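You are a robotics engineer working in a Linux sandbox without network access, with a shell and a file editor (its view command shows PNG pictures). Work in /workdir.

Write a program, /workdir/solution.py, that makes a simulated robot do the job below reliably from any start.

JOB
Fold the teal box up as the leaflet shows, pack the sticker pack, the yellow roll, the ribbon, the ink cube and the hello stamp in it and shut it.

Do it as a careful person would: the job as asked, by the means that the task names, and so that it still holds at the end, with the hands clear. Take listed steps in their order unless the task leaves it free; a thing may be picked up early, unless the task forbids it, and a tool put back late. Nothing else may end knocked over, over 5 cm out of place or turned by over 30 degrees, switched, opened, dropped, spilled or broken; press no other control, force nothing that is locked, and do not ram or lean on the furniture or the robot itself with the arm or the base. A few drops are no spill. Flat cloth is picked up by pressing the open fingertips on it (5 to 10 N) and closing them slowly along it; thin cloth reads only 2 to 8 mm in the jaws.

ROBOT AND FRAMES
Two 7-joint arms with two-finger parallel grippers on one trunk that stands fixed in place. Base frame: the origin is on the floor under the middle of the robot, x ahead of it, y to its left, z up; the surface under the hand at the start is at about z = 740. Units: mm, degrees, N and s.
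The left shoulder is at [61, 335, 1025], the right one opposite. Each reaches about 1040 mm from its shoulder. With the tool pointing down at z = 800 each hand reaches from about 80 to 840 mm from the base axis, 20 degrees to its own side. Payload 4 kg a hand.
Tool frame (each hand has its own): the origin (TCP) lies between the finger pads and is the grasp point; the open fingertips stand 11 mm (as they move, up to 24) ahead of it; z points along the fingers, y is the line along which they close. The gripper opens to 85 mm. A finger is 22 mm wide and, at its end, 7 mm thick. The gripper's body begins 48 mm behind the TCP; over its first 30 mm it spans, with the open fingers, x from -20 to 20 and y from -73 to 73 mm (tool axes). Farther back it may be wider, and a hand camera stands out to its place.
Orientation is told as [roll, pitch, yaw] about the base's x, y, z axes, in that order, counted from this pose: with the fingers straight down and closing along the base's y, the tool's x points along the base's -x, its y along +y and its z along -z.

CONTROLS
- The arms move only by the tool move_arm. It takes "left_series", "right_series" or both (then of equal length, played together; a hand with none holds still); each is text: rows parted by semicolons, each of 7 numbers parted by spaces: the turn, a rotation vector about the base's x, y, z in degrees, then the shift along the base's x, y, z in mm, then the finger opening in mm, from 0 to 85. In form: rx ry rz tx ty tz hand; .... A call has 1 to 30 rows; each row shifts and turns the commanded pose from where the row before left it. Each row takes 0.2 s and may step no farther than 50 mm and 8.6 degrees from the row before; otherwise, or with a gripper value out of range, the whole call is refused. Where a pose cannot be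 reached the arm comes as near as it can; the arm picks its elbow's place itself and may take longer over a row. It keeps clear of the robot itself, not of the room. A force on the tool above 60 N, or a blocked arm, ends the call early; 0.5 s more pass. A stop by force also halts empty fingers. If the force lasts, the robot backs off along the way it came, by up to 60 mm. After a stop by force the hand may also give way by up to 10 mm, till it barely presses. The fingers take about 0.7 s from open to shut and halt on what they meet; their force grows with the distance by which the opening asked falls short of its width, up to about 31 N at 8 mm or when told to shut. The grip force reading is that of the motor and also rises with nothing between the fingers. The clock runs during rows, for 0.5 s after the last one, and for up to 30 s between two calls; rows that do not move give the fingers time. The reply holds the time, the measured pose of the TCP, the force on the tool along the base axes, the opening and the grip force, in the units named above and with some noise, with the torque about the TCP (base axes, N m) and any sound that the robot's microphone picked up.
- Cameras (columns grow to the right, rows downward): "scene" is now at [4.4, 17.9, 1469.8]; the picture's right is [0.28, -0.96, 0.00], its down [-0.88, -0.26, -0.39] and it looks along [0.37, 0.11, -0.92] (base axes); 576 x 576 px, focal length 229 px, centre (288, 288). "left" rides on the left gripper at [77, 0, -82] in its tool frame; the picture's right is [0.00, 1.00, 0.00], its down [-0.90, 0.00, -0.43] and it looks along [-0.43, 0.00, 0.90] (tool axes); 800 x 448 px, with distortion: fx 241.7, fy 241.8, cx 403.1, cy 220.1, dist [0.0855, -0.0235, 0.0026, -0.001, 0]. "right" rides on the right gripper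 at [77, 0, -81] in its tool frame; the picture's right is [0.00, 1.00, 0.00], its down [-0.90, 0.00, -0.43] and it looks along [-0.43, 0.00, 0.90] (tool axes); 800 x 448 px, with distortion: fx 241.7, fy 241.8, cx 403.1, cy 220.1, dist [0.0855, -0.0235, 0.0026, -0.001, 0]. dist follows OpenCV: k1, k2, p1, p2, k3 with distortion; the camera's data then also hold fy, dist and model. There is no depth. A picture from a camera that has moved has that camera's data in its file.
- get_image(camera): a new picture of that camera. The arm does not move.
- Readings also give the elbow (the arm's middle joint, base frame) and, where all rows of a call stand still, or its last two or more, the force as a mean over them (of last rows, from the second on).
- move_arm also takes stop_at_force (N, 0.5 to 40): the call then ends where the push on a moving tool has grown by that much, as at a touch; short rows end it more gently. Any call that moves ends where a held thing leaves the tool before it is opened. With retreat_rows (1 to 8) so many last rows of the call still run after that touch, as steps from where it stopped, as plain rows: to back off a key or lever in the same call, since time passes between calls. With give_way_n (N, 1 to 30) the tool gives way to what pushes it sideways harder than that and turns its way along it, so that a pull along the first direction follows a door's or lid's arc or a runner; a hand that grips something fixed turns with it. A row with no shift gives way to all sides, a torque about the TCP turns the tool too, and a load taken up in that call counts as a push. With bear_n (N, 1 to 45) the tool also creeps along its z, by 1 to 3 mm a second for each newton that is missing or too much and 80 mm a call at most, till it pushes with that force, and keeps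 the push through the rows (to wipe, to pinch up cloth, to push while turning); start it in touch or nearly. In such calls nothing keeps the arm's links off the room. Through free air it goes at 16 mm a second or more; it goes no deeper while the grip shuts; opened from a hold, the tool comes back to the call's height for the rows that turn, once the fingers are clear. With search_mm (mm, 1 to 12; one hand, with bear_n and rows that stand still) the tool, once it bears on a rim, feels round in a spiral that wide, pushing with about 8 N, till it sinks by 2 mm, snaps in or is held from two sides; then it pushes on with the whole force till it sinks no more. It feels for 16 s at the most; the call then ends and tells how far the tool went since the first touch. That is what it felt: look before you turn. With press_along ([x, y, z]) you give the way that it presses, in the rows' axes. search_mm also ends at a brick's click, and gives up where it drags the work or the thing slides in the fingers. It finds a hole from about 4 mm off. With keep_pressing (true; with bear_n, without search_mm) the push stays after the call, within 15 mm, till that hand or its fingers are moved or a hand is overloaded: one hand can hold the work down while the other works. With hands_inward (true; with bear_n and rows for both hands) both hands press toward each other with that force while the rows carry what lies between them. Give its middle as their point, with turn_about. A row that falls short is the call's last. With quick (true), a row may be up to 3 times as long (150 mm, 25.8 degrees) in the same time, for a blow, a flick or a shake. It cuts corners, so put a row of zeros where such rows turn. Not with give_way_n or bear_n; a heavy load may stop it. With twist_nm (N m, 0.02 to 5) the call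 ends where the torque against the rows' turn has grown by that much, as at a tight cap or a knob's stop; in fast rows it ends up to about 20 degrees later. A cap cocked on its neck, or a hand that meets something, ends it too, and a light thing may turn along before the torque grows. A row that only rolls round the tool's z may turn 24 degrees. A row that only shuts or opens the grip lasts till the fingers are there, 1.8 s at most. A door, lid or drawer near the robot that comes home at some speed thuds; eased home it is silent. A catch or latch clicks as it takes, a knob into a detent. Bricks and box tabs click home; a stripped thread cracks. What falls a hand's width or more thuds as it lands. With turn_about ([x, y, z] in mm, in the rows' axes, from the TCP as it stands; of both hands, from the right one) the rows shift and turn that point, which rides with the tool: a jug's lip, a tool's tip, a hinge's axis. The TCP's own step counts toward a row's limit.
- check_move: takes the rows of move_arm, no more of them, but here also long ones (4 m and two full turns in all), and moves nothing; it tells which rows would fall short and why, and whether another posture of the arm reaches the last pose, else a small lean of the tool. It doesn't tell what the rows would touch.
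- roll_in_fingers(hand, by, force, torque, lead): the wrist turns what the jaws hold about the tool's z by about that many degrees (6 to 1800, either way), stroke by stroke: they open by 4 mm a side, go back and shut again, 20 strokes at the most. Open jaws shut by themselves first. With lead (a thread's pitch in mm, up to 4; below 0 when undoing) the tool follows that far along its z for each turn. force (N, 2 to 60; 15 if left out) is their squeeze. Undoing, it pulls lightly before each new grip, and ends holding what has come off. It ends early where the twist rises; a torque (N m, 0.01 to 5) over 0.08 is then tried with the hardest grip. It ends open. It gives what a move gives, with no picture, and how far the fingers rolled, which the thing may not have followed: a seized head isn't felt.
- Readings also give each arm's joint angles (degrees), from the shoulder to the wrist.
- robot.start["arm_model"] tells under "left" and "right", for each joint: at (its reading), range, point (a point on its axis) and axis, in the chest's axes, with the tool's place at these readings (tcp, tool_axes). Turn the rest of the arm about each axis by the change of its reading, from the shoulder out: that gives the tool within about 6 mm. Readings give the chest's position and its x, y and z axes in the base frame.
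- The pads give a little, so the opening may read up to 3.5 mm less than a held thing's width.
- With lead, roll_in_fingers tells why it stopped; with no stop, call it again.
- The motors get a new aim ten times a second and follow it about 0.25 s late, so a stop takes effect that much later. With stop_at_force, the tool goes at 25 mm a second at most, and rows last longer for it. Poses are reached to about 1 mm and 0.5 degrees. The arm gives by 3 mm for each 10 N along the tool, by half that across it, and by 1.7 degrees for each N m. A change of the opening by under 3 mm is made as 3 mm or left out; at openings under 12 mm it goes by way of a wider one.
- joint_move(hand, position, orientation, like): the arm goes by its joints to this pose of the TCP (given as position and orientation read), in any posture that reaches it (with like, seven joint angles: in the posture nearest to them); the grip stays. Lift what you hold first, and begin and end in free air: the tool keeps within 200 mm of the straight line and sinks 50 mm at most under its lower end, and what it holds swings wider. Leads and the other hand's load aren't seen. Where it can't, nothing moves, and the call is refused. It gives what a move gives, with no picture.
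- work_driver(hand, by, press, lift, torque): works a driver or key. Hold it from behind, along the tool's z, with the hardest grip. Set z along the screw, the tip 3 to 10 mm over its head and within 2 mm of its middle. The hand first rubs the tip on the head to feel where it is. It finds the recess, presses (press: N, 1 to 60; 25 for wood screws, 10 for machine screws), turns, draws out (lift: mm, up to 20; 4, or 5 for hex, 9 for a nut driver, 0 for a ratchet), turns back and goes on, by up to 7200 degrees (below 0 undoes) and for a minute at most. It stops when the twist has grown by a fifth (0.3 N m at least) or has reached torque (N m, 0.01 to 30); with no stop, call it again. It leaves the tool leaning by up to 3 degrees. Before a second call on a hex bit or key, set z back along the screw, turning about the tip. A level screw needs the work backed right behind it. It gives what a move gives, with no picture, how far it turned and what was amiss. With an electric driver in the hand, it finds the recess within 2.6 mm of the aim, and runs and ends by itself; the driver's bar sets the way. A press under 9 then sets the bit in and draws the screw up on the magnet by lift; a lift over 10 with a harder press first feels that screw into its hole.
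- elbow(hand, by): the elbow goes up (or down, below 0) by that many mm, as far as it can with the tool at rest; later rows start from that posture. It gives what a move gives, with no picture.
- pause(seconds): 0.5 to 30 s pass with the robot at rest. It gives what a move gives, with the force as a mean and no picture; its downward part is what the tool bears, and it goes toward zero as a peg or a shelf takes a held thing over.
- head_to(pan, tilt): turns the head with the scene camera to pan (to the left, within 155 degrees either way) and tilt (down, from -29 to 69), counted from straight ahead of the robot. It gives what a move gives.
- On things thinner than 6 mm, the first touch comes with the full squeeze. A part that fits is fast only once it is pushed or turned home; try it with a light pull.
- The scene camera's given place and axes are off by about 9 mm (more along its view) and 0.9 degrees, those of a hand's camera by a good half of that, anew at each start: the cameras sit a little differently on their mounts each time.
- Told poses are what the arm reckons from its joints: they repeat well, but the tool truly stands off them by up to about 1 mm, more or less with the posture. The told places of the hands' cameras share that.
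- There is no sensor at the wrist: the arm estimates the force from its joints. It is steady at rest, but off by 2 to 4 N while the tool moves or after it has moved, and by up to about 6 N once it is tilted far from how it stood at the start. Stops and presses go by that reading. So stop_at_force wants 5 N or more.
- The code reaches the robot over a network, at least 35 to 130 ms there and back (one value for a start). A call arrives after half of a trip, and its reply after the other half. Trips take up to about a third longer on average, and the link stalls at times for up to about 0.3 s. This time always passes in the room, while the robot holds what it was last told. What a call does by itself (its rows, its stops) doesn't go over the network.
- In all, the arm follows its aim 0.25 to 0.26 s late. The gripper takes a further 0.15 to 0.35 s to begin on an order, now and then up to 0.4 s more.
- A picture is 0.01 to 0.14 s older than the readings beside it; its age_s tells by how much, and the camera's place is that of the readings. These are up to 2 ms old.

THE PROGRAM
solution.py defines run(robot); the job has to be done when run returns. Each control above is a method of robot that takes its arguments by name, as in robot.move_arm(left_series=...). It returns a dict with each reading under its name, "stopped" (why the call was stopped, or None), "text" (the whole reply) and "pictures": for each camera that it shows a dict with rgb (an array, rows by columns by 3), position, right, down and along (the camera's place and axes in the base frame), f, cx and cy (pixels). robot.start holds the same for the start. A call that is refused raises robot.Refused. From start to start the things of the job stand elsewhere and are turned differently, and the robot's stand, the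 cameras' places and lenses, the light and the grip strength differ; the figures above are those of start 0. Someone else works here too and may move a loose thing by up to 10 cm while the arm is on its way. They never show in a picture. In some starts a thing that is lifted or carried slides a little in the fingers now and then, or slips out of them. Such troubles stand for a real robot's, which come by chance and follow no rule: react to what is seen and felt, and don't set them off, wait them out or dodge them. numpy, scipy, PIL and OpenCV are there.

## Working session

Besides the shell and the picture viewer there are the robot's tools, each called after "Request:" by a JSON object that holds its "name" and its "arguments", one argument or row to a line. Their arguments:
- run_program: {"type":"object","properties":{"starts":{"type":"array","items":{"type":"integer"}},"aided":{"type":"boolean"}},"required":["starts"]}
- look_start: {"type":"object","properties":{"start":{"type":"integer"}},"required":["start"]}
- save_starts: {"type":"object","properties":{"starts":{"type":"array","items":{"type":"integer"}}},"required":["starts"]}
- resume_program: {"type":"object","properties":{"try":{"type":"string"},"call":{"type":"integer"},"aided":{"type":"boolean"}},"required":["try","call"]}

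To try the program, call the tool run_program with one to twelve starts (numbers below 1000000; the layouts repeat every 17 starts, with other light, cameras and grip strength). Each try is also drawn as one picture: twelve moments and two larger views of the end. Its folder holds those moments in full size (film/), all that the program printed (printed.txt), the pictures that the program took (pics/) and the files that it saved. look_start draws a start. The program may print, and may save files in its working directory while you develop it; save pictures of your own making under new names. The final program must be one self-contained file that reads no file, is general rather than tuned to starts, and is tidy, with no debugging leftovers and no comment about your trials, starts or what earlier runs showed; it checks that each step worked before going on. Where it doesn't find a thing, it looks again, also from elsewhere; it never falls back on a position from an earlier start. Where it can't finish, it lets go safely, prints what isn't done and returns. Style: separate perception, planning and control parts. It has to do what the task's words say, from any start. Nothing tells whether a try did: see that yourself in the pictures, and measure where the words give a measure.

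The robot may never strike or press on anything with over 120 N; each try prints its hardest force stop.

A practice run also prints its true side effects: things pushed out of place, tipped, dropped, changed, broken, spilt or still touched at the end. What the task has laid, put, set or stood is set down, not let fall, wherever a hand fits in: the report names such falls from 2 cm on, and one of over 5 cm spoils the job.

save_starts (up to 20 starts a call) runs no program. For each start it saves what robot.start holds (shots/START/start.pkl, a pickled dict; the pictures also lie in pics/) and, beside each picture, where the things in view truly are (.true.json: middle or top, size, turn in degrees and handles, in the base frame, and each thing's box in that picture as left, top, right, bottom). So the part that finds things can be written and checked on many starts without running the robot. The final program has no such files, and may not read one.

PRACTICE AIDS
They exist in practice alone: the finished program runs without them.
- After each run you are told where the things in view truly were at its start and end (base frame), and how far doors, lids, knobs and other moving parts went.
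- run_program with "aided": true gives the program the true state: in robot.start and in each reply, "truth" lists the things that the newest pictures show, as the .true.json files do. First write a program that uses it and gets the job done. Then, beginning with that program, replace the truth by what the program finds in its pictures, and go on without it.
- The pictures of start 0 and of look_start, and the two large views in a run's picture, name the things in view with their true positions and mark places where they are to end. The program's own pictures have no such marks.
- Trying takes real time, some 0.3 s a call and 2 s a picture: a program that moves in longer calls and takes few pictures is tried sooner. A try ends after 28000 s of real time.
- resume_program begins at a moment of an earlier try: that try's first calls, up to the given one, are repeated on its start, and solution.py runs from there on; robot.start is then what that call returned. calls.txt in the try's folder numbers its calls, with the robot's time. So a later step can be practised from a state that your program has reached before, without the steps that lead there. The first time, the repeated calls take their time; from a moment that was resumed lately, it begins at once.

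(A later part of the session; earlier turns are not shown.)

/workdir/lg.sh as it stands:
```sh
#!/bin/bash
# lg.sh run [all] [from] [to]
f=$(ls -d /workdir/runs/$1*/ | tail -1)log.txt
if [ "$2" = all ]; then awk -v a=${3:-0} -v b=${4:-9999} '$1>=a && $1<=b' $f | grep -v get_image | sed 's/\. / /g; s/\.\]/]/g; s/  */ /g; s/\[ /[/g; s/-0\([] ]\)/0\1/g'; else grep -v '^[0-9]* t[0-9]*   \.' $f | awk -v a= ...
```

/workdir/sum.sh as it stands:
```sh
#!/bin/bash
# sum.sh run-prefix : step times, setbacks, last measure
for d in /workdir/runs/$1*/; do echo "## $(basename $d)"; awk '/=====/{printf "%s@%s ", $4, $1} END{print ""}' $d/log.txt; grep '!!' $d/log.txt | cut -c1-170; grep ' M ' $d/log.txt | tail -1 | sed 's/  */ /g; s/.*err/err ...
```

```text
truly, at the start (base frame, mm): teal box middle [334.0, -245.0, 741.0], turned 174.0 degrees; sticker pack middle [455.0, 145.0, 748.0], turned -26.0 degrees; teal box inside top [334.0, -247.0, 743.0], turned 174.0 degrees; yellow roll middle [429.0, -4.0, 751.0], turned -74.0 degrees; ribbon middle [294.0, 213.0, 749.0], turned 107.0 degrees; ink cube middle [487.0, 256.0, 749.0], turned -124.0 degrees; hello stamp middle [365.0, 143.0, 750.0], turned -179.0 degrees; black thumb nut middle [450.0, 400.0, 867.0], turned -90.0 degrees; teal box leaflet middle [659.0, -166.0, 873.0], turned -84.0 degrees; white drive gear middle [450.0, 400.0, 853.0], turned -90.0 degrees; orange collar middle [450.0, 400.0, 841.0], turned -90.0 degrees; ball bearing middle [450.0, 400.0, 829.0], turned -90.0 degrees; brass sleeve middle [450.0, 400.0, 815.0], turned -90.0 degrees; green guide wheel middle [450.0, 400.0, 801.0], turned -90.0 degrees; teal box left front ear middle [453.0, -150.0, 741.0], turned to -0.0 degrees (shut 90.0,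 open 0.0); new roller middle [400.0, 280.0, 754.0], turned -90.0 degrees
truly, at the end (base frame, mm): teal box inside top [372.0, -246.0, 743.0], turned -175.0 degrees; teal box wall top middle [365.0, -166.0, 787.0], turned to 79.7 degrees (shut 90.0, open 0.0); teal box front wall middle [365.0, -162.0, 764.0], turned to 89.4 degrees (shut 90.0, open 0.0); teal box inner wall middle [366.0, -170.0, 766.0], turned to 99.2 degrees (shut 90.0, open 0.0); teal box lid flap middle [366.0, -174.0, 768.0], turned to 87.6 degrees (shut 90.0, open 0.0); teal box left front ear middle [423.0, -161.0, 764.0], turned to 89.6 degrees (shut 90.0, open 0.0); teal box back wall middle [379.0, -326.0, 764.0], turned to 88.0 degrees (shut 90.0, open 0.0); teal box lid middle [372.0, -250.0, 786.0], turned to 92.2 degrees (shut 90.0, open 0.0); teal box left back ear middle [440.0, -317.0, 764.0], turned to 89.8 degrees (shut 90.0, open 0.0); teal box left lid wing middle [453.0, -241.0, 769.0], turned to 91.5 degrees (shut 90.0, open 0.0); teal box right lid wing middle [291.0, -254.0, 769.0], turned to 91.7 degrees (shut 90.0, open 0.0); teal box left side middle [458.0, -237.0, 764.0], turned to 89.1 degrees (shut 90.0, open 0.0); teal box right side middle [285.0, -251.0, 764.0], turned to 89.1 degrees (shut 90.0, open 0.0); teal box leaflet middle [659.0, -166.0, 873.0], turned -84.0 degrees; new roller middle [400.0, 280.0, 754.0], turned -90.0 degrees
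truly, parts that move: teal box left front ear turns from 90 (shut) to 0 (open) degrees: -0 at the start, -55.8 to 151 on the way, 89.6 at the end; teal box lid turns from 90 (shut) to 0 (open) degrees: 0 at the start, -0.2 to 92.2 on the way, 92.2 at the end; teal box inner wall turns from 90 (shut) to 0 (open) degrees: 0 at the start, 0 to 126.3 on the way, 99.2 at the end; teal box wall top turns from 90 (shut) to 0 (open) degrees: -0 at the start, -0 to 81.1 on the way, 79.7 at the end; teal box left lid wing turns from 90 (shut) to 0 (open) degrees: 0 at the start, 0 to 164.1 on the way, 91.5 at the end; teal box front wall turns from 90 (shut) to 0 (open) degrees: -0 at the start, -0.2 to 90.6 on the way, 89.4 at the end; teal box back wall turns from 90 (shut) to 0 (open) degrees: -0 at the start, -0.6 to 91.5 on the way, 88 at the end; teal box lid flap turns from 90 (shut) to 0 (open) degrees: 0 at the start, 0 to 113.8 on the way, 87.6 at the end
done t=803

start 56: the program ran to its end; ended at 822 s after 364 calls; force stops 0; side effects: none; picture: runs/068_start56/film.png
truly, at the start (base frame, mm): teal box middle [388.0, -228.0, 741.0], turned 172.0 degrees; sticker pack middle [369.0, 82.0, 748.0], turned -104.0 degrees; teal box inside top [388.0, -230.0, 743.0], turned 172.0 degrees; yellow roll middle [358.0, 177.0, 751.0], turned 91.0 degrees; ribbon middle [476.0, 43.0, 749.0], turned 8.0 degrees; ink cube middle [284.0, 67.0, 749.0], turned -111.0 degrees; hello stamp middle [494.0, 217.0, 750.0], turned 79.0 degrees; black thumb nut middle [450.0, 400.0, 867.0], turned -90.0 degrees; white drive gear middle [450.0, 400.0, 853.0], turned -90.0 degrees; feed spindle leaflet middle [679.0, 400.0, 873.0], turned -90.0 degrees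; teal box leaflet middle [681.0, -164.0, 873.0], turned -91.0 degrees; teal box left front ear middle [512.0, -139.0, 741.0], turned to -0.0 degrees (shut 90.0, open 0.0); green guide wheel middle [450.0, 400.0, 801.0], turned -90.0 degrees; worn roller middle [450.0, 400.0, 782.0], turned -90.0 degrees; teal box left side middle [496.0, -244.0, 741.0], turned to 0.0 degrees (shut 90.0, open 0.0); teal box front wall middle [404.0, -125.0, 741.0], turned to -0.0 degrees (shut 90.0, open 0.0)
truly, at the end (base frame, mm): teal box middle [400.0, -235.0, 741.0], turned -180.0 degrees; teal box inside top [400.0, -237.0, 743.0], turned -180.0 degrees; teal box wall top middle [400.0, -157.0, 787.0], turned to 80.2 degrees (shut 90.0, open 0.0); teal box front wall middle [400.0, -154.0, 764.0], turned to 89.4 degrees (shut 90.0, open 0.0); teal box lid flap middle [400.0, -165.0, 769.0], turned to 87.7 degrees (shut 90.0, open 0.0); teal box inner wall middle [400.0, -161.0, 766.0], turned to 98.8 degrees (shut 90.0, open 0.0); teal box left front ear middle [458.0, -157.0, 764.0], turned to 89.6 degrees (shut 90.0, open 0.0); teal box back wall middle [400.0, -318.0, 764.0], turned to 87.7 degrees (shut 90.0, open 0.0); teal box lid middle [400.0, -242.0, 787.0], turned to 91.9 degrees (shut 90.0, open 0.0); teal box left back ear middle [461.0, -314.0, 764.0], turned to 89.4 degrees (shut 90.0, open 0.0); teal box right lid wing middle [321.0, -239.0, 770.0], turned to 98.9 degrees (shut 90.0, open 0.0); teal box left lid wing middle [479.0, -239.0, 770.0], turned to 99.0 degrees (shut 90.0, open 0.0); teal box right side middle [313.0, -235.0, 764.0], turned to 89.0 degrees (shut 90.0, open 0.0); teal box left side middle [487.0, -235.0, 764.0], turned to 89.0 degrees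 (shut 90.0, open 0.0); teal box leaflet middle [681.0, -164.0, 873.0], turned -91.0 degrees; new roller middle [400.0, 280.0, 754.0], turned -90.0 degrees
truly, parts that move: teal box left front ear turns from 90 (shut) to 0 (open) degrees: -0 at the start, -35.8 to 149.3 on the way, 89.6 at the end; teal box left side turns from 90 (shut) to 0 (open) degrees: 0 at the start, 0 to 148.8 on the way, 89 at the end; teal box front wall turns from 90 (shut) to 0 (open) degrees: -0 at the start, -0.2 to 90.8 on the way, 89.4 at the end; teal box lid turns from 90 (shut) to 0 (open) degrees: 0 at the start, -0.3 to 91.9 on the way, 91.9 at the end; teal box right front ear turns from 90 (shut) to 0 (open) degrees: -0 at the start, -37.9 to 150.1 on the way, 89.6 at the end; teal box right lid wing turns from 90 (shut) to 0 (open) degrees: 0 at the start, 0 to 170.8 on the way, 98.9 at the end; teal box back wall turns from 90 (shut) to 0 (open) degrees: -0 at the start, -0.1 to 91.4 on the way, 87.7 at the end; teal box wall top turns from 90 (shut) to 0 (open) degrees: -0 at the start, -0 to 98.4 on the way, 80.2 at the end
done t=822

start 57: the program ran to its end; ended at 874 s after 404 calls; force stops 1, the hardest at 60 N; side effects: none; picture: runs/068_start57/film.png
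truly, at the start (base frame, mm): teal box middle [420.0, -298.0, 741.0], turned 169.0 degrees; sticker pack middle [594.0, -22.0, 748.0], turned -63.0 degrees; teal box inside top [420.0, -300.0, 743.0], turned 169.0 degrees; yellow roll middle [438.0, 22.0, 751.0], turned -90.0 degrees; ribbon middle [494.0, -77.0, 749.0], turned -168.0 degrees; ink cube middle [692.0, 47.0, 749.0], turned 15.0 degrees; hello stamp middle [509.0, 117.0, 750.0], turned 163.0 degrees; teal box left back ear middle [508.0, -421.0, 741.0], turned to 0.0 degrees (shut 90.0, open 0.0); teal box back wall middle [401.0, -401.0, 741.0], turned to -0.0 degrees (shut 90.0, open 0.0); black thumb nut middle [550.0, 300.0, 867.0], turned -90.0 degrees; teal box left side middle [528.0, -319.0, 741.0], turned to 0.0 degrees (shut 90.0, open 0.0); white drive gear middle [550.0, 300.0, 853.0], turned -90.0 degrees; new roller middle [500.0, 180.0, 754.0], turned -90.0 degrees; orange collar middle [550.0, 300.0, 841.0], turned -90.0 degrees; teal box left lid wing middle [479.0, -519.0, 741.0], turned to 0.0 degrees (shut 90.0, open 0.0); ball bearing middle [550.0, 300.0, 829.0], turned -90.0 degrees
truly, at the end (base frame, mm): teal box middle [440.0, -226.0, 741.0], turned -174.0 degrees; teal box inside top [440.0, -227.0, 743.0], turned -174.0 degrees; teal box wall top middle [432.0, -148.0, 787.0], turned to 81.4 degrees (shut 90.0, open 0.0); teal box front wall middle [432.0, -144.0, 764.0], turned to 89.4 degrees (shut 90.0, open 0.0); teal box inner wall middle [433.0, -151.0, 765.0], turned to 97.6 degrees (shut 90.0, open 0.0); teal box lid flap middle [433.0, -156.0, 768.0], turned to 87.3 degrees (shut 90.0, open 0.0); teal box left front ear middle [490.0, -142.0, 764.0],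 turned to 89.6 degrees (shut 90.0, open 0.0); teal box back wall middle [448.0, -308.0, 764.0], turned to 87.7 degrees (shut 90.0, open 0.0); teal box lid middle [441.0, -232.0, 786.0], turned to 92.3 degrees (shut 90.0, open 0.0); teal box left back ear middle [509.0, -297.0, 764.0], turned to 89.9 degrees (shut 90.0, open 0.0); teal box left lid wing middle [519.0, -222.0, 769.0], turned to 98.7 degrees (shut 90.0, open 0.0); teal box right lid wing middle [359.0, -238.0, 769.0], turned to 90.5 degrees (shut 90.0, open 0.0); teal box right side middle [354.0, -234.0, 764.0], turned to 89.1 degrees (shut 90.0, open 0.0); teal box left side middle [526.0, -217.0, 764.0], turned to 89.1 degrees (shut 90.0, open 0.0); new roller middle [500.0, 180.0, 754.0], turned -90.0 degrees; teal box leaflet middle [777.0, -305.0, 873.0], turned -90.0 degrees
truly, parts that move: teal box left back ear turns from 90 (shut) to 0 (open) degrees: 0 at the start, -47.6 to 158.9 on the way, 89.9 at the end; teal box back wall turns from 90 (shut) to 0 (open) degrees: -0 at the start, -0.1 to 91.1 on the way, 87.7 at the end; teal box left side turns from 90 (shut) to 0 (open) degrees: 0 at the start, 0 to 151.9 on the way, 89.1 at the end; teal box left lid wing turns from 90 (shut) to 0 (open) degrees: 0 at the start, 0 to 170.8 on the way, 98.7 at the end; teal box inner wall turns from 90 (shut) to 0 (open) degrees: 0 at the start, 0 to 103.3 on the way, 97.6 at the end; teal box wall top turns from 90 (shut) to 0 (open) degrees: -0 at the start, -0 to 98 on the way, 81.4 at the end; teal box lid turns from 90 (shut) to 0 (open) degrees: 0 at the start, -0.2 to 92.3 on the way, 92.3 at the end; teal box front wall turns from 90 (shut) to 0 (open) degrees: -0 at the start, -0.1 to 91.3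 on the way, 89.4 at the end
locking the front wall: stopped in row 4 (left hand): the force on the tool passed its limit at 60 N (the readings are from after the stop); the commanded pose is now the measured one
packing the ribbon: it slipped out of the fingers
done t=874

start 58: the program ran to its end; ended at 1142 s after 479 calls; force stops 2, the hardest at 63 N; side effects: none; picture: runs/068_start58/film.png
truly, at the start (base frame, mm): teal box middle [487.0, -228.0, 741.0], turned -170.0 degrees; sticker pack middle [530.0, 92.0, 748.0], turned 71.0 degrees; teal box inside top [487.0, -230.0, 743.0], turned -170.0 degrees; yellow roll middle [452.0, 56.0, 751.0], turned -86.0 degrees; ribbon middle [379.0, 234.0, 749.0], turned -18.0 degrees; ink cube middle [567.0, -10.0, 749.0], turned -45.0 degrees; hello stamp middle [606.0, 186.0, 750.0], turned -82.0 degrees; black thumb nut middle [550.0, 400.0, 867.0], turned -90.0 degrees; white drive gear middle [550.0, 400.0, 853.0], turned -90.0 degrees; orange collar middle [550.0, 400.0, 841.0], turned -90.0 degrees; ball bearing middle [550.0, 400.0, 829.0], turned -90.0 degrees; brass sleeve middle [550.0, 400.0, 815.0], turned -90.0 degrees; teal box front wall middle [469.0, -125.0, 741.0], turned to -0.0 degrees (shut 90.0, open 0.0); teal box left side middle [594.0, -210.0, 741.0], turned to 0.0 degrees (shut 90.0, open 0.0); teal box wall top middle [465.0, -100.0, 741.0], turned to -0.0 degrees (shut 90.0, open 0.0); green guide wheel middle [550.0, 400.0, 801.0], turned -90.0 degrees
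truly, at the end (base frame, mm): teal box middle [438.0, -254.0, 741.0], turned -172.0 degrees; teal box inside top [439.0, -255.0, 743.0], turned -172.0 degrees; teal box wall top middle [428.0, -176.0, 787.0], turned to 78.4 degrees (shut 90.0, open 0.0); teal box front wall middle [427.0, -173.0, 764.0], turned to 89.5 degrees (shut 90.0, open 0.0); teal box inner wall middle [428.0, -180.0, 766.0], turned to 100.5 degrees (shut 90.0, open 0.0); teal box lid flap middle [429.0, -184.0, 762.0], turned to 84.6 degrees (shut 90.0, open 0.0); teal box left front ear middle [485.0, -168.0, 764.0], turned to 89.6 degrees (shut 90.0, open 0.0); teal box back wall middle [450.0, -336.0, 764.0], turned to 87.4 degrees (shut 90.0, open 0.0); teal box left back ear middle [510.0, -323.0, 764.0], turned to 89.4 degrees (shut 90.0, open 0.0); teal box lid middle [439.0, -261.0, 783.0], turned to 95.1 degrees (shut 90.0, open 0.0); teal box left lid wing middle [518.0, -248.0, 766.0], turned to 97.8 degrees (shut 90.0, open 0.0); teal box left side middle [524.0, -242.0, 764.0], turned to 89.7 degrees (shut 90.0, open 0.0); teal box right side middle [353.0, -265.0, 764.0], turned to 89.7 degrees (shut 90.0, open 0.0); teal box right lid wing middle [358.0, -270.0, 766.0], turned to 91.6 degrees (shut 90.0, open 0.0); teal box leaflet middle [755.0, -190.0, 873.0], turned -88.0 degrees; new roller middle [500.0, 280.0, 754.0], turned -90.0 degrees
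truly, parts that move: teal box front wall turns from 90 (shut) to 0 (open) degrees: -0 at the start, -0.2 to 107.7 on the way, 89.5 at the end; teal box left side turns from 90 (shut) to 0 (open) degrees: 0 at the start, 0 to 150.2 on the way, 89.7 at the end; teal box wall top turns from 90 (shut) to 0 (open) degrees: -0 at the start, -0 to 81.1 on the way, 78.4 at the end; teal box lid turns from 90 (shut) to 0 (open) degrees: 0 at the start, -0.3 to 95.1 on the way, 95.1 at the end; teal box inner wall turns from 90 (shut) to 0 (open) degrees: 0 at the start, 0 to 123.5 on the way, 100.5 at the end; teal box back wall turns from 90 (shut) to 0 (open) degrees: -0 at the start, -0.5 to 90.9 on the way, 87.4 at the end; teal box right lid wing turns from 90 (shut) to 0 (open) degrees: 0 at the start, 0 to 164 on the way, 91.6 at the end; teal box lid flap turns from 90 (shut) to 0 (open) degrees: 0 at the start, 0 to 113.5 on the way, 84.6 at the end
shutting the lid: the front wall is not held down
shutting the lid: stopped in row 5 (right hand): the force on the tool passed its limit at 63 N (the readings are from after the stop); the commanded pose is now the measured one
shutting the lid: stopped in row 5 (right hand): the force on the tool passed its limit at 62 N (the readings are from after the stop); the commanded pose is now the measured one
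shutting the lid: the box is not where it was
Stopped at shutting the box shutting the lid did not work

start 59: the program ran to its end; ended at 766 s after 353 calls; force stops 0; side effects: none; picture: runs/068_start59/film.png
truly, at the start (base frame, mm): teal box middle [396.0, -181.0, 741.0], turned 154.0 degrees; sticker pack middle [339.0, 145.0, 748.0], turned 164.0 degrees; teal box inside top [395.0, -183.0, 743.0], turned 154.0 degrees; yellow roll middle [640.0, 68.0, 751.0], turned -149.0 degrees; ribbon middle [535.0, 94.0, 749.0], turned -159.0 degrees; ink cube middle [298.0, 14.0, 749.0], turned -171.0 degrees; hello stamp middle [398.0, 58.0, 750.0], turned -44.0 degrees; black thumb nut middle [500.0, 400.0, 867.0], turned -90.0 degrees; white drive gear middle [500.0, 400.0, 853.0], turned -90.0 degrees; orange collar middle [500.0, 400.0, 841.0], turned -90.0 degrees; ball bearing middle [500.0, 400.0, 829.0], turned -90.0 degrees; brass sleeve middle [500.0, 400.0, 815.0], turned -90.0 degrees; new roller middle [450.0, 280.0, 754.0], turned -90.0 degrees; green guide wheel middle [500.0, 400.0, 801.0], turned -90.0 degrees; worn roller middle [500.0, 400.0, 782.0], turned -90.0 degrees; teal box left side middle [493.0, -230.0, 741.0], turned to 0.0 degrees (shut 90.0, open 0.0)
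truly, at the end (base frame, mm): teal box middle [424.0, -225.0, 741.0], turned -178.0 degrees; teal box inside top [425.0, -227.0, 743.0], turned -178.0 degrees; teal box wall top middle [422.0, -147.0, 787.0], turned to 86.9 degrees (shut 90.0, open 0.0); teal box front wall middle [422.0, -143.0, 764.0], turned to 89.3 degrees (shut 90.0, open 0.0); teal box lid flap middle [422.0, -155.0, 769.0], turned to 87.0 degrees (shut 90.0, open 0.0); teal box inner wall middle [422.0, -151.0, 765.0], turned to 92.2 degrees (shut 90.0, open 0.0); teal box left front ear middle [480.0, -145.0, 764.0], turned to 89.6 degrees (shut 90.0, open 0.0); teal box back wall middle [427.0, -308.0, 764.0], turned to 87.3 degrees (shut 90.0, open 0.0); teal box lid middle [425.0, -232.0, 787.0], turned to 92.5 degrees (shut 90.0, open 0.0); teal box left back ear middle [488.0, -302.0, 764.0], turned to 89.3 degrees (shut 90.0, open 0.0); teal box right lid wing middle [343.0, -232.0, 769.0], turned to 90.6 degrees (shut 90.0, open 0.0); teal box left lid wing middle [506.0, -227.0, 769.0], turned to 91.0 degrees (shut 90.0, open 0.0); teal box right side middle [338.0, -228.0, 764.0], turned to 89.1 degrees (shut 90.0, open 0.0); teal box left side middle [511.0, -223.0, 764.0], turned to 89.1 degrees (shut 90.0, open 0.0); teal box leaflet middle [726.0, -207.0, 873.0], turned -92.0 degrees; new roller middle [450.0, 280.0, 754.0], turned -90.0 degrees
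truly, parts that move: teal box left side turns from 90 (shut) to 0 (open) degrees: 0 at the start, 0 to 151.2 on the way, 89.1 at the end; teal box lid turns from 90 (shut) to 0 (open) degrees: -0 at the start, -0.2 to 92.5 on the way, 92.5 at the end; teal box inner wall turns from 90 (shut) to 0 (open) degrees: 0 at the start, 0 to 107.9 on the way, 92.2 at the end; teal box back wall turns from 90 (shut) to 0 (open) degrees: -0 at the start, -0.1 to 91.3 on the way, 87.3 at the end; teal box wall top turns from 90 (shut) to 0 (open) degrees: -0 at the start, -0 to 98.5 on the way, 86.9 at the end; teal box left lid wing turns from 90 (shut) to 0 (open) degrees: 0 at the start, 0 to 163.5 on the way, 91 at the end; teal box front wall turns from 90 (shut) to 0 (open) degrees: -0 at the start, -0.2 to 90.7 on the way, 89.3 at the end; teal box right lid wing turns from 90 (shut) to 0 (open) degrees: 0 at the start, 0 to 162.8 on the way, 90.6 at the end
done t=766

start 71: the program ran to its end; ended at 755 s after 352 calls; force stops 0; side effects: none; picture: runs/068_start71/film.png
truly, at the start (base frame, mm): teal box middle [471.0, -214.0, 741.0], turned -165.0 degrees; sticker pack middle [488.0, 26.0, 748.0], turned -169.0 degrees; teal box inside top [471.0, -215.0, 743.0], turned -165.0 degrees; yellow roll middle [493.0, 201.0, 751.0], turned -1.0 degrees; ribbon middle [436.0, 119.0, 749.0], turned 14.0 degrees; ink cube middle [354.0, 125.0, 749.0], turned -91.0 degrees; hello stamp middle [602.0, 125.0, 750.0], turned -156.0 degrees; black thumb nut middle [550.0, 400.0, 867.0], turned -90.0 degrees; white drive gear middle [550.0, 400.0, 853.0], turned -90.0 degrees; orange collar middle [550.0, 400.0, 841.0], turned -90.0 degrees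; new roller middle [500.0, 280.0, 754.0], turned -90.0 degrees; ball bearing middle [550.0, 400.0, 829.0], turned -90.0 degrees; brass sleeve middle [550.0, 400.0, 815.0], turned -90.0 degrees; green guide wheel middle [550.0, 400.0, 801.0], turned -90.0 degrees; worn roller middle [550.0, 400.0, 782.0], turned -90.0 degrees; teal box back wall middle [498.0, -314.0, 741.0], turned to -0.0 degrees (shut 90.0, open 0.0)
truly, at the end (base frame, mm): teal box middle [451.0, -227.0, 741.0], turned -179.0 degrees; teal box inside top [451.0, -229.0, 743.0], turned -179.0 degrees; teal box wall top middle [449.0, -149.0, 787.0], turned to 81.7 degrees (shut 90.0, open 0.0); teal box front wall middle [449.0, -146.0, 764.0], turned to 89.4 degrees (shut 90.0, open 0.0); teal box inner wall middle [449.0, -153.0, 765.0], turned to 97.3 degrees (shut 90.0, open 0.0); teal box lid flap middle [449.0, -157.0, 769.0], turned to 87.2 degrees (shut 90.0, open 0.0); teal box left front ear middle [507.0, -148.0, 764.0], turned to 89.6 degrees (shut 90.0, open 0.0); teal box back wall middle [453.0, -310.0, 764.0], turned to 87.5 degrees (shut 90.0, open 0.0); teal box lid middle [451.0, -234.0, 787.0], turned to 92.3 degrees (shut 90.0, open 0.0); teal box left back ear middle [514.0, -304.0, 764.0], turned to 89.7 degrees (shut 90.0, open 0.0); teal box left lid wing middle [533.0, -229.0, 769.0], turned to 91.1 degrees (shut 90.0, open 0.0); teal box right lid wing middle [369.0, -233.0, 769.0], turned to 91.2 degrees (shut 90.0, open 0.0); teal box left side middle [538.0, -225.0, 764.0], turned to 89.1 degrees (shut 90.0, open 0.0); teal box right side middle [364.0, -229.0, 764.0], turned to 89.1 degrees (shut 90.0, open 0.0); teal box leaflet middle [776.0, -196.0, 873.0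], turned -88.0 degrees; new roller middle [500.0, 280.0, 754.0], turned -90.0 degrees
truly, parts that move: teal box back wall turns from 90 (shut) to 0 (open) degrees: -0 at the start, -1 to 91.5 on the way, 87.5 at the end; teal box lid turns from 90 (shut) to 0 (open) degrees: 0 at the start, -0.2 to 92.3 on the way, 92.3 at the end; teal box inner wall turns from 90 (shut) to 0 (open) degrees: 0 at the start, 0 to 123 on the way, 97.3 at the end; teal box wall top turns from 90 (shut) to 0 (open) degrees: -0 at the start, -0 to 83 on the way, 81.7 at the end; teal box front wall turns from 90 (shut) to 0 (open) degrees: -0 at the start, -0.1 to 90.7 on the way, 89.4 at the end; teal box left lid wing turns from 90 (shut) to 0 (open) degrees: 0 at the start, 0 to 163.4 on the way, 91.1 at the end; teal box right lid wing turns from 90 (shut) to 0 (open) degrees: 0 at the start, 0 to 163.6 on the way, 91.2 at the end; teal box lid flap turns from 90 (shut) to 0 (open) degrees: 0 at the start, 0 to 112.7 on the way, 87.2 at the end
packing the ribbon: it is not between the fingers
done t=755
```

```bash
cd /workdir; ./sum.sh 068_start52; awk '/===== 3/{f=1} f' runs/068_start52/log.txt | grep -E " M |!!|=====" | sed 's/  */ /g' | cut -c1-250; tail -32 runs/068_start52/log.txt | grep -v get_image | sed 's/\. / /g; s/  */ /g; s/front=[-0-9. ]*rim=[-0-9. ]*inner=[-0-9.]*//' | cut -c1-330 | head -60
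```

```text
## 068_start52
0@0 1@11 2@63 3@109 4@241 5@267 
174 t369 !! locking the front wall: the box is not where it was
273 t635 !! folding the near wing: a pose was out of reach
275 t637 !! drawing back: a pose was out of reach
276 t638 !! drawing back: a pose was out of reach
278 t640 !! drawing back: a pose was out of reach
279 t641 !! drawing back: a pose was out of reach
279 t641 !! Stopped at the wings and the flap the hands cannot draw back
err [-0.8 0.6 0.5] fs 89/88 ns 89/89 ffe 90/90 fbe 89/88 nfe 90/90 nbe 88/87 front 90/90 rim 81/73 inner 98/106 back 39/40
109 t228 ===== 3 the front wall
122 t265 M 0.81 0.70 all 0.80 [ 419.9 -240.7 -0.5] err [-0.1 0.3 0.5] fs 69/66 ns 66/67 ffe 87/153 fbe 89/89 nfe 85/89 nbe 90/88 front 53/56 rim 14/9 inner 10/10
174 t369 M 0.01 0.01 all 0.01 [ 419.2 -240.6 -0.3] err [-42.8 8.4 -27.3] fs 66/83 ns 66/82 ffe 87/92 fbe 88/89 nfe 85/92 nbe 88/80 front 55/67 rim 13/43 inner 9/13
174 t369 !! locking the front wall: the box is not where it was
180 t394 M 0.05 0.01 all 0.03 [ 419.8 -240.1 -0.4] err [-40.2 8.9 -28.4] fs 84/83 ns 84/79 ffe 87/91 fbe 88/89 nfe 85/92 nbe 88/77 front 57/67 rim 50/42 inner 30/13
186 t418 M 0.57 0.66 all 0.65 [ 459.6 -249. 28.5] err [-0.4 -0. 0.5] fs 83/83 ns 80/79 ffe 87/91 fbe 90/89 nfe 85/92 nbe 88/77 front 58/67 rim 30/42 inner 51/13
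190 t435 M 0.74 0.66 all 0.73 [ 460. -247.8 28.4] err [0. 1.2 0.4] fs 84/83 ns 80/79 ffe 91/91 fbe 90/89 nfe 86/92 nbe 88/77 front 59/67 rim 30/42 inner 51/13
196 t442 M 0.75 all 0.75 [ 461.1 -246.8 28.2] err [1.1 2.2 0.2] fs 88/83 ns 77/79 ffe 91/91 fbe 88/89 nfe 86/92 nbe 88/77 front 60/67 rim 30/42 inner 51/13
222 t513 M 0.33 0.54 all 0.45 [ 460.5 -248. 28.4] err [0.5 1. 0.4] fs 84/84 ns 84/85 ffe 91/97 fbe 89/89 nfe 86/92 nbe 89/77 front 58/67 rim 50/46 inner 30/14
241 t560 M 0.71 0.77 all 0.78 [ 461.4 -250.9 28.6] err [0.4 1.1 0.6] fs 89/89 ns 88/89 ffe 90/90 fbe 89/89 nfe 90/90 nbe 88/77 front 87/90 rim 80/80 inner 98/99
241 t560 ===== 4 the back wall
251 t589 M 0.60 0.86 all 0.78 [ 417.6 -245.7 0.4] err [-0.4 -0.7 0.4] fs 89/89 ns 89/89 ffe 90/90 fbe 91/89 nfe 90/90 nbe 88/77 front 90/89 rim 81/81 inner 98/98
254 t594 M 0.79 0.82 all 0.85 [ 417.5 -245.4 0.7] err [-0.5 -0.4 0.7] fs 89/89 ns 89/89 ffe 90/90 fbe 91/89 nfe 90/90 nbe 87/77 front 90/89 rim 81/81 inner 98/98
260 t602 M 0.79 all 0.79 [ 417.3 -245.1 0.6] err [-0.7 -0.1 0.6] fs 89/89 ns 89/89 ffe 90/90 fbe 91/89 nfe 90/90 nbe 88/77 front 90/89 rim 81/81 inner 98/98
267 t618 M 0.79 0.31 all 0.72 [ 417.1 -245.1 0.5] err [-0.8 0.6 0.5] fs 89/88 ns 89/89 ffe 90/90 fbe 89/88 nfe 90/90 nbe 88/87 front 90/90 rim 81/73 inner 98/106 back 39/40
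267 t618 ===== 5 the wings and the flap
273 t635 !! folding the near wing: a pose was out of reach
275 t637 !! drawing back: a pose was out of reach
276 t638 !! drawing back: a pose was out of reach
278 t640 !! drawing back: a pose was out of reach
279 t641 !! drawing back: a pose was out of reach
279 t641 !! Stopped at the wings and the flap the hands cannot draw back
right_elbow: [138.9, -381.8, 1435.0]
left joints allow a turn about the tool's z of: [350.0, 0.0]
right joints allow a turn about the tool's z of: [210.0, -280.0]
chest position: [0.0, 0.0, 1025.0]
chest axes: [[1.0, 0.0, 0.0], [0.0, 1.0, 0.0], [0.0, 0.0, 1.0]]
head pan, tilt: [-6.6, 57.6]
278 t640 !! drawing back: a pose was out of reach
279 t641 fly 1384 l [ -8 -87 163.] F[ 1 -0 -0.] w0.0 r [ -32 -186 184.] F[ 0 -1 -1.] w0.0  time: 640.8
left_position: [409.8, -331.7, 903.3]
left_orientation: [22.6, 16.9, 158.0]
left_ft_force: [1.1, -0.3, -0.5]
left_moment: [0.15, 0.1, -0.06]
left_width: 0.0
left_gripper_force: 28.7
left_joint angles: [87.2, 68.2, 80.8, 65.0, 90.6, -75.0, -175.4]
left_elbow: [90.0, -62.1, 1174.9]
left hand out of reach, approached as far as the arm can: row 2 (row 2: joint 7 at its end (1 is at the shoulder); short by 31.0 mm and 5.0 degrees)
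right_position: [386.1, -431.4, 923.6]
right_orientation: [-4.4, -0.4, 151.3]
right_ft_force: [0.4, -0.7, -0.8]
right_moment: [0.11, 0.19, -0.01]
right_width: 0.0
right_gripper_force: 28.5
right_joint angles: [-27.9, 13.9, -7.8, 116.2, -3.3, 49.9, -6.3]
right_elbow: [146.1, -382.2, 1434.0]
left joints allow a turn about the tool's z of: [350.0, 0.0]
right joints allow a turn about the tool's z of: [180.0, -270.0]
chest position: [0.0, 0.0, 1025.0]
chest axes: [[1.0, 0.0, 0.0], [0.0, 1.0, 0.0], [0.0, 0.0, 1.0]]
head pan, tilt: [-6.6, 57.6]
279 t641 !! drawing back: a pose was out of reach
279 t641 !! Stopped at the wings and the flap the hands cannot draw back
```

```bash
cd /workdir; W=150 ./lg.sh 068_start52 all 100 175 | sed 's/ r \[[^]]*\] F\[[^]]*\] w[0-9.]*//' | awk 'NR<34 || NR%4==0' | cut -c1-170; grep -n "joint angles\|out of reach," runs/068_start52/log.txt | grep left | cut -c1-200
```

```text
100 t207 act 1639 l [56 115 100] F[1 1 0] w0.0 front=0.1 rim=-0.0 inner=-0.0 
102 t207 M 0.89 0.72 all 0.85 [419 -240.8 -0.4] err [0 0.2 0.6] fs 78/78 ns 81/79 ffe 83/85 fbe 88/89 nfe -25/-25 nbe 88/88
103 t217 travel 1523 l [57 115 105] F[-1 1 0] w0.0 front=0.1 rim=-0.0 inner=-0.0 
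104 t218 fly 1384 l [-132 102 105] F[1 0 0] w0.0 front=0.1 rim=-0.0 inner=-0.0 
105 t220 act 1637 l [-133 103 46] F[1 1 2] w0.0 front=0.1 rim=-0.0 inner=-0.0 
106 t226 act 1638 l [-58 53 48] F[3 0 0] w0.0 front=0.1 rim=-0.0 inner=-0.0 
107 t228 act 1639 l [-56 114 101] F[1 1 -2] w0.0 front=0.1 rim=-0.0 inner=-0.0 
109 t228 M 0.78 0.69 all 0.78 [418.9 -240.2 -0.2] err [-0.1 0.8 0.8] fs 77/78 ns 79/79 ffe 85/85 fbe 91/89 nfe 84/85 nbe 88/88
109 t228 ===== 3 the front wall
110 t238 travel 1523 l [-56 113 126] F[1 1 0] w0.0 front=0.1 rim=-0.0 inner=-0.0 
111 t239 fly 1384 l [-1 154 126] F[1 1 2] w60.8 front=0.0 rim=-0.0 inner=-0.0 
112 t240 crack 1606 l [-2 153 51] F[1 1 1] w60.4 front=0.0 rim=-0.0 inner=-0.0 
113 t242 crack 1607 l [-1 154 34] F[1 1 1] w60.4 front=0.0 rim=-0.0 inner=-0.0 
114 t244 crack 1609 l [-1 147 22] F[1 8 6] w61.9 front=-0.0 rim=-0.0 inner=-0.0 
115 t246 crack 1610 l [0 145 21] F[-4 23 11] w63.1 front=-0.0 rim=-0.0 inner=-0.0 
116 t249 crack 1616 l [1 135 48] F[-3 20 11] w63.1 front=-0.2 rim=13.7 inner=23.9 
117 t253 crack 1617 l [-2 149 37] F[0 0 1] w60.4 front=1.0 rim=1.2 inner=8.5 
118 t257 act 1692 l [0 112 76] F[1 5 0] w60.8 front=24.4 rim=22.7 inner=25.0 
119 t262 act 1693 l [1 34 74] F[-1 7 14] w61.9 front=109.1 rim=22.2 inner=11.0 
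120 t265 act 1694 l [0 121 125] F[0 0 0] w60.4 front=55.7 rim=9.1 inner=10.4 
122 t265 M 0.81 0.70 all 0.80 [419.9 -240.7 -0.5] err [-0.1 0.3 0.5] fs 69/66 ns 66/67 ffe 87/153 fbe 89/89 nfe 85/89 nbe 90/88 front 53/56 rim 14/9 i
123 t280 fly 1384 l [-43 169 125] F[0 0 0] w40.3 front=55.7 rim=9.1 inner=10.3 
124 t282 act 1707 l [-42 169 64] F[0 0 0] w40.3 front=55.7 rim=9.1 inner=10.3 
125 t288 act 1708 l [-41 63 61] F[1 1 7] w39.1 front=105.7 rim=24.8 inner=22.2 
126 t290 act 1710 l [-41 64 59] F[1 -2 15] w35.7 front=100.6 rim=29.1 inner=27.5 
127 t292 act 1710 l [-41 66 59] F[1 1 22] w30.0 front=101.2 rim=29.9 inner=30.3 
128 t293 act 1710 l [-41 67 56] F[1 -2 24] w28.9 front=103.8 rim=39.4 inner=21.9 
129 t295 act 1710 l [-41 68 54] F[0 -3 31] w30.0 front=103.6 rim=40.4 inner=23.5 
130 t296 act 1710 l [-40 69 55] F[0 2 4] w30.0 front=102.8 rim=39.7 inner=23.4 stopped in row 4 (left hand): the held thin
131 t297 act 1710 l [-40 69 53] F[1 -5 28] w30.0 front=103.0 rim=41.8 inner=22.3 
132 t299 rock_tabs_home 1727 l [-41 74 49] F[2 1 20] w30.0 front=104.3 rim=42.5 inner=25.3 
133 t301 rock_tabs_home 1729 l [-41 85 40] F[-1 15 12] w0.0 front=108.2 rim=21.3 inner=13.3 
134 t304 rock_tabs_home 1731 l [-41 81 38] F[1 6 6] w0.0 front=120.6 rim=21.6 inner=13.5 
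137 t310 let_go 1504 l [-40 80 39] F[2 1 2] w0.0 front=99.8 rim=22.4 inner=13.5 
141 t318 press_tabs_home 1744 l [-42 80 39] F[1 1 0] w0.0 front=97.4 rim=47.3 inner=21.1 
145 t324 press_tabs_home 1746 l [-42 81 39] F[1 1 1] w0.0 front=96.7 rim=56.4 inner=17.0 
149 t330 press_tabs_home 1747 l [-42 80 39] F[1 0 1] w14.1 front=96.0 rim=63.1 inner=13.4 
153 t337 press_tabs_home 1750 l [-42 81 39] F[1 2 0] w0.0 front=95.2 rim=67.9 inner=11.4 
157 t343 press_tabs_home 1746 l [-42 81 38] F[1 1 1] w0.0 front=94.4 rim=73.0 inner=8.1 
161 t350 press_tabs_home 1747 l [-42 81 39] F[1 0 0] w14.1 front=93.7 rim=75.5 inner=7.6 
165 t357 fly 1384 l [-41 81 39] F[1 1 0] w0.0 front=71.9 rim=44.3 inner=13.6 
169 t363 press 1399 l [-42 82 39] F[1 0 0] w0.0 front=71.0 rim=44.2 inner=13.6 
174 t369 M 0.01 0.01 all 0.01 [419.2 -240.6 -0.3] err [-42.8 8.4 -27.3] fs 66/83 ns 66/82 ffe 87/92 fbe 88/89 nfe 85/92 nbe 88/80 front 55/67 rim 13/4
313:left_joint angles: [86.3, 67.5, 76.5, 63.3, 93.0, -71.0, -175.6]
315:left hand out of reach, approached as far as the arm can: row 14 (row 14: joint 7 at its end (1 is at the shoulder); short by 7.0 mm and 2.0 degrees)
336:left_joint angles: [86.6, 68.2, 77.8, 63.9, 91.1, -71.7, -175.0]
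338:left hand out of reach, approached as far as the arm can: row 1 (row 1: joint 7 at its end (1 is at the shoulder); short by 25.0 mm and 7.0 degrees)
359:left_joint angles: [86.9, 69.2, 79.6, 63.8, 89.5, -72.8, -175.2]
361:left hand out of reach, approached as far as the arm can: row 1 (row 1: joint 7 at its end (1 is at the shoulder); short by 29.0 mm and 8.0 degrees)
384:left_joint angles: [87.2, 68.9, 79.8, 64.7, 89.6, -72.6, -175.1]
386:left hand out of reach, approached as far as the arm can: row 2 (row 2: joint 7 at its end (1 is at the shoulder); short by 34.0 mm and 5.0 degrees)
408:left_joint angles: [86.5, 67.3, 76.6, 64.3, 92.9, -71.4, -175.5]
410:left hand out of reach, approached as far as the arm can: row 2 (row 2: joint 7 at its end (1 is at the shoulder); short by 33.0 mm and 5.0 degrees)
432:left_joint angles: [87.1, 68.5, 79.9, 64.3, 90.5, -73.6, -175.7]
434:left hand out of reach, approached as far as the arm can: row 1 (row 1: joint 7 at its end (1 is at the shoulder); short by 4.0 mm and 0.0 degrees)
455:left_joint angles: [87.5, 68.8, 81.4, 65.2, 89.4, -74.6, -175.1]
457:left hand out of reach, approached as far as the arm can: row 1 (row 1: joint 7 at its end (1 is at the shoulder); short by 32.0 mm and 5.0 degrees)
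479:left_joint angles: [87.2, 68.2, 80.8, 65.0, 90.6, -75.0, -175.4]
481:left hand out of reach, approached as far as the arm can: row 2 (row 2: joint 7 at its end (1 is at the shoulder); short by 31.0 mm and 5.0 degrees)
```

View /workdir/runs/068_start52/film.png

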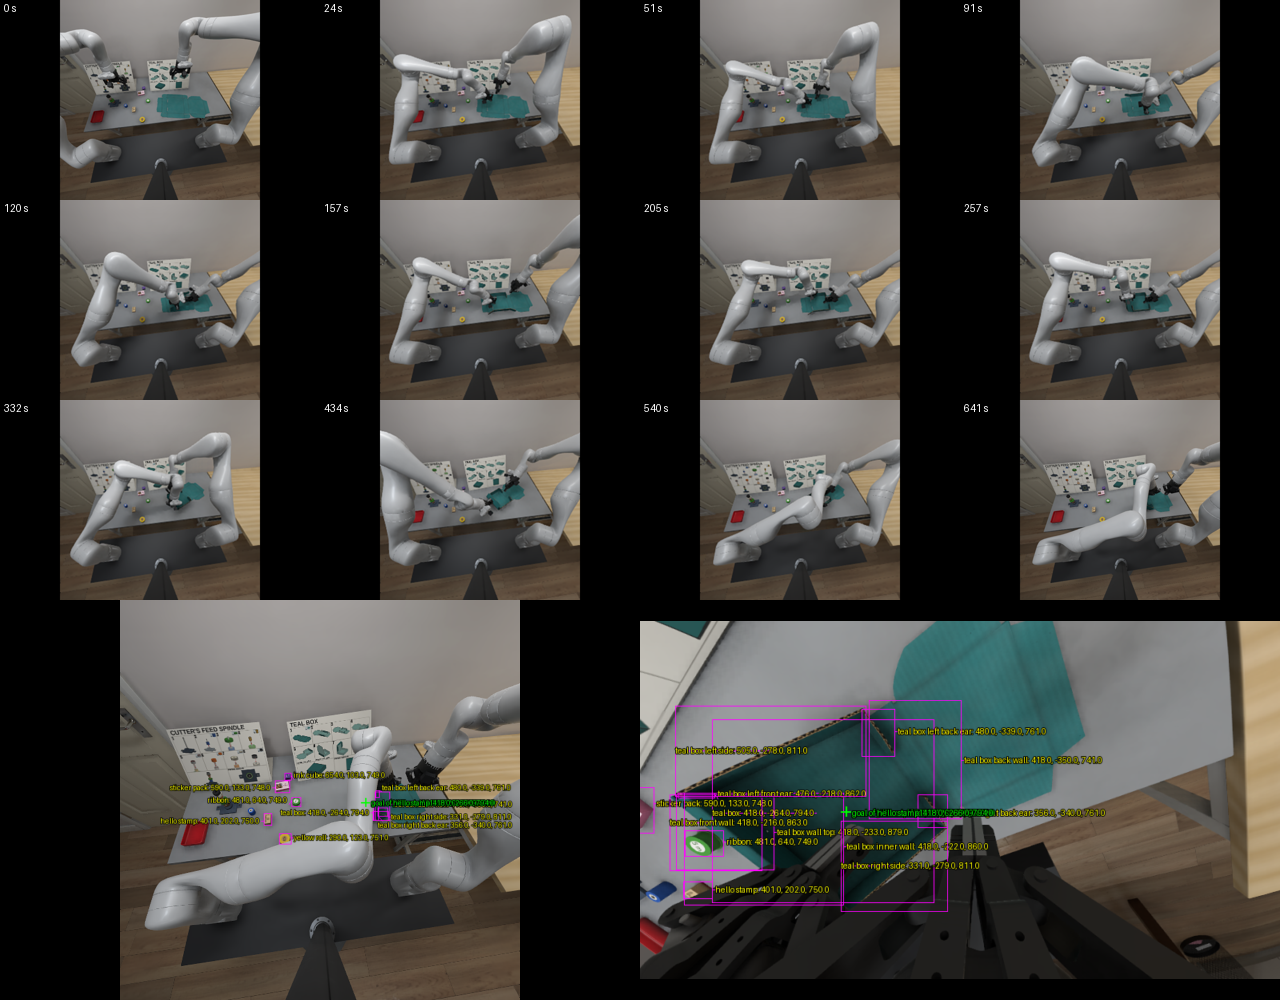

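```bash
cd /workdir; awk '/===== 3/{f=1} /===== 4/{f=0} f' runs/068_start57/log.txt | grep -v get_image | sed 's/\. / /g; s/  */ /g; s/ r \[[^]]*\] F\[[^]]*\] w[0-9.]*//; s/fs .*nbe [0-9/]*//' | cut -c1-170 | sed -n '8,34p'; echo; for d in runs/06[468]*; do echo -n "$(basename $d | cut -c10-): "; grep rock_tabs $d/log.txt | sed -E 's/.* w([0-9.]+) r .*/\1/' | tr '\n' ' '; echo; done | cut -c1-150
```

```text
117 t246 crack 1614 l [ -0 144 21.] F[-3 21 9.] w63.6 front=-0.0 rim=-0.0 inner=-0.0 
118 t249 crack 1616 l [ 1 136 45.] F[-4 22 8.] w63.6 front=-0.1 rim=13.8 inner=18.7 
119 t253 crack 1617 l [ -2 150 37.] F[ 1 -1 -0.] w60.8 front=1.1 rim=1.2 inner=5.4 
120 t257 act 1692 l [ 1 112 76.] F[0 4 1.] w61.2 front=13.3 rim=40.3 inner=21.2 
121 t262 act 1693 l [-0 33 66.] F[ 0 -0 -0.] w60.8 front=9.8 rim=48.7 inner=21.2 
122 t265 act 1694 l [ 0 121 125.] F[ 1 -1 -1.] w60.8 front=9.8 rim=48.7 inner=6.6 
124 t265 M 0.76 0.63 all 0.75 [ 449.9 -293.9 -0.4] err [0.9 1.1 0.6]  front 9/10 rim 48/49 inner 10/7
125 t277 fly 1384 l [ 0 149 125.] F[ 0 -1 -0.] w60.8 front=9.8 rim=48.7 inner=6.6 
126 t279 act 1691 l [ -1 150 39.] F[-1 -1 0.] w60.8 front=9.8 rim=48.7 inner=6.6 
127 t281 act 1692 l [ 1 110 38.] F[ 1 -0 -3.] w60.8 front=9.8 rim=48.7 inner=6.6 
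128 t285 act 1693 l [ 1 74 75.] F[ 0 4 -1.] w61.2 front=76.4 rim=48.7 inner=6.6 
129 t288 act 1694 l [ 1 124 125.] F[-0 0 -3.] w60.8 front=37.9 rim=48.7 inner=6.6 
131 t288 M 0.78 0.33 all 0.66 [ 448.7 -294.4 -0.3] err [-0.3 0.6 0.7]  front 37/38 rim 49/49 inner 8/7
132 t301 fly 1384 l [-41 169 126.] F[ 1 -1 -2.] w40.9 front=37.9 rim=48.7 inner=6.6 
133 t303 act 1707 l [-41 169 64.] F[ 1 -1 -0.] w40.9 front=37.9 rim=48.7 inner=6.6 
134 t308 act 1708 l [-42 64 64.] F[-2 4 10.] w36.9 front=91.3 rim=81.9 inner=19.7 
135 t310 act 1710 l [-42 66 64.] F[-3 6 19.] w31.2 front=91.2 rim=82.9 inner=21.7 
136 t312 act 1710 l [-42 67 64.] F[-4 4 25.] w27.9 front=91.2 rim=80.6 inner=27.2 
137 t314 act 1710 l [-42 69 64.] F[-6 6 34.] w26.4 front=91.1 rim=77.8 inner=34.6 
138 t315 act 1710 l [-41 73 49.] F[ 0 -1 -0.] w18.4 front=90.2 rim=98.0 inner=57.5 stopped in row 4 (left hand): the force on the tool passed its limit at 60 N (the readi
138 t315 !! locking the front wall: stopped in row 4 (left hand): the force on the tool passed its limit at 60 N (the readings are from after the stop); the commanded pos
139 t317 release 1573 l [-41 73 51.] F[0 0 2.] w47.1 front=86.3 rim=85.9 inner=40.9 
140 t319 release 1575 l [-41 73 151.] F[ 1 0 -2.] w46.7 front=51.7 rim=51.1 inner=26.9 
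141 t322 release 1575 l [-40 73 150.] F[ 1 1 -1.] w46.7 front=51.7 rim=51.1 inner=26.9 
142 t328 fly 1384 l [ -1 151 201.] F[ 0 -1 -0.] w0.0 front=51.7 rim=51.1 inner=26.9 
144 t328 M 0.92 0.89 all 0.92 [ 449.5 -295.2 -0.4] err [ 0.5 -0.2 0.6]  front 50/52 rim 51/51 inner 30/27
145 t343 fly 1384 l [-43 172 126.] F[ 0 -1 -2.] w40.1 front=51.7 rim=51.1 inner=26.9 

17: 44.0 40.0 53.6 31.9 34.1 34.7 48.7 33.2 35.3 49.3 33.2 35.3 49.6 33.5 35.3 49.6 20.5 18.9 26.0 17.7 16.7 23.9 16.4 15.5 23.6 14.3 14.3 21.1 9.6 9.
27: 9.2 9.2 16.3 
29: 9.2 9.2 16.4 
30: 19.5 14.7 21.8 9.3 9.3 16.3 
32: 19.5 15.5 23.6 12.7 10.5 9.6 16.4 
33: 9.2 9.2 16.4 
35: 41.2 39.5 52.4 34.7 34.7 47.3 34.7 35.3 48.4 34.7 35.3 47.9 34.7 35.3 47.9 9.2 9.2 16.5 
41: 9.2 9.2 16.5 
45: 9.3 9.3 16.4 
46: 
47: 19.3 14.8 22.0 13.7 12.1 19.3 9.5 9.5 16.4 
48: 
48: 20.4 16.1 24.0 15.6 14.4 22.1 12.7 13.9 22.1 12.5 13.9 20.9 9.1 9.6 16.3 
49: 9.3 9.3 16.8 
50: 9.2 9.2 16.5 
51: 9.2 9.2 16.7 
52: 30.0 0.0 0.0 16.7 34.6 35.3 46.4 32.3 35.3 46.7 33.1 35.3 46.7 33.1 35.0 46.4 32.7 35.0 46.4 19.8 14.8 22.0 9.5 9.9 16.3 
53: 19.5 16.5 24.0 15.6 15.3 23.1 12.0 9.3 9.3 16.5 
55: 9.3 9.3 16.5 
56: 20.0 18.4 26.4 17.9 17.6 25.3 16.8 17.3 24.8 16.3 16.8 24.0 15.7 16.0 24.0 17.3 14.4 21.6 11.2 9.6 15.7 
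57: 19.2 14.8 22.4 12.7 12.3 19.2 9.7 16.3 16.3 16.3 9.7 16.3 
58: 38.5 34.6 46.1 32.8 34.9 46.4 33.5 35.3 46.4 33.8 34.9 46.4 33.5 35.3 46.4 9.4 9.4 16.6 
59: 20.8 18.8 26.5 18.5 18.0 25.5 17.2 16.8 24.5 16.5 16.0 23.2 15.2 15.2 22.8 14.0 10.5 9.2 16.5 
71: 9.2 9.2 16.5 
```

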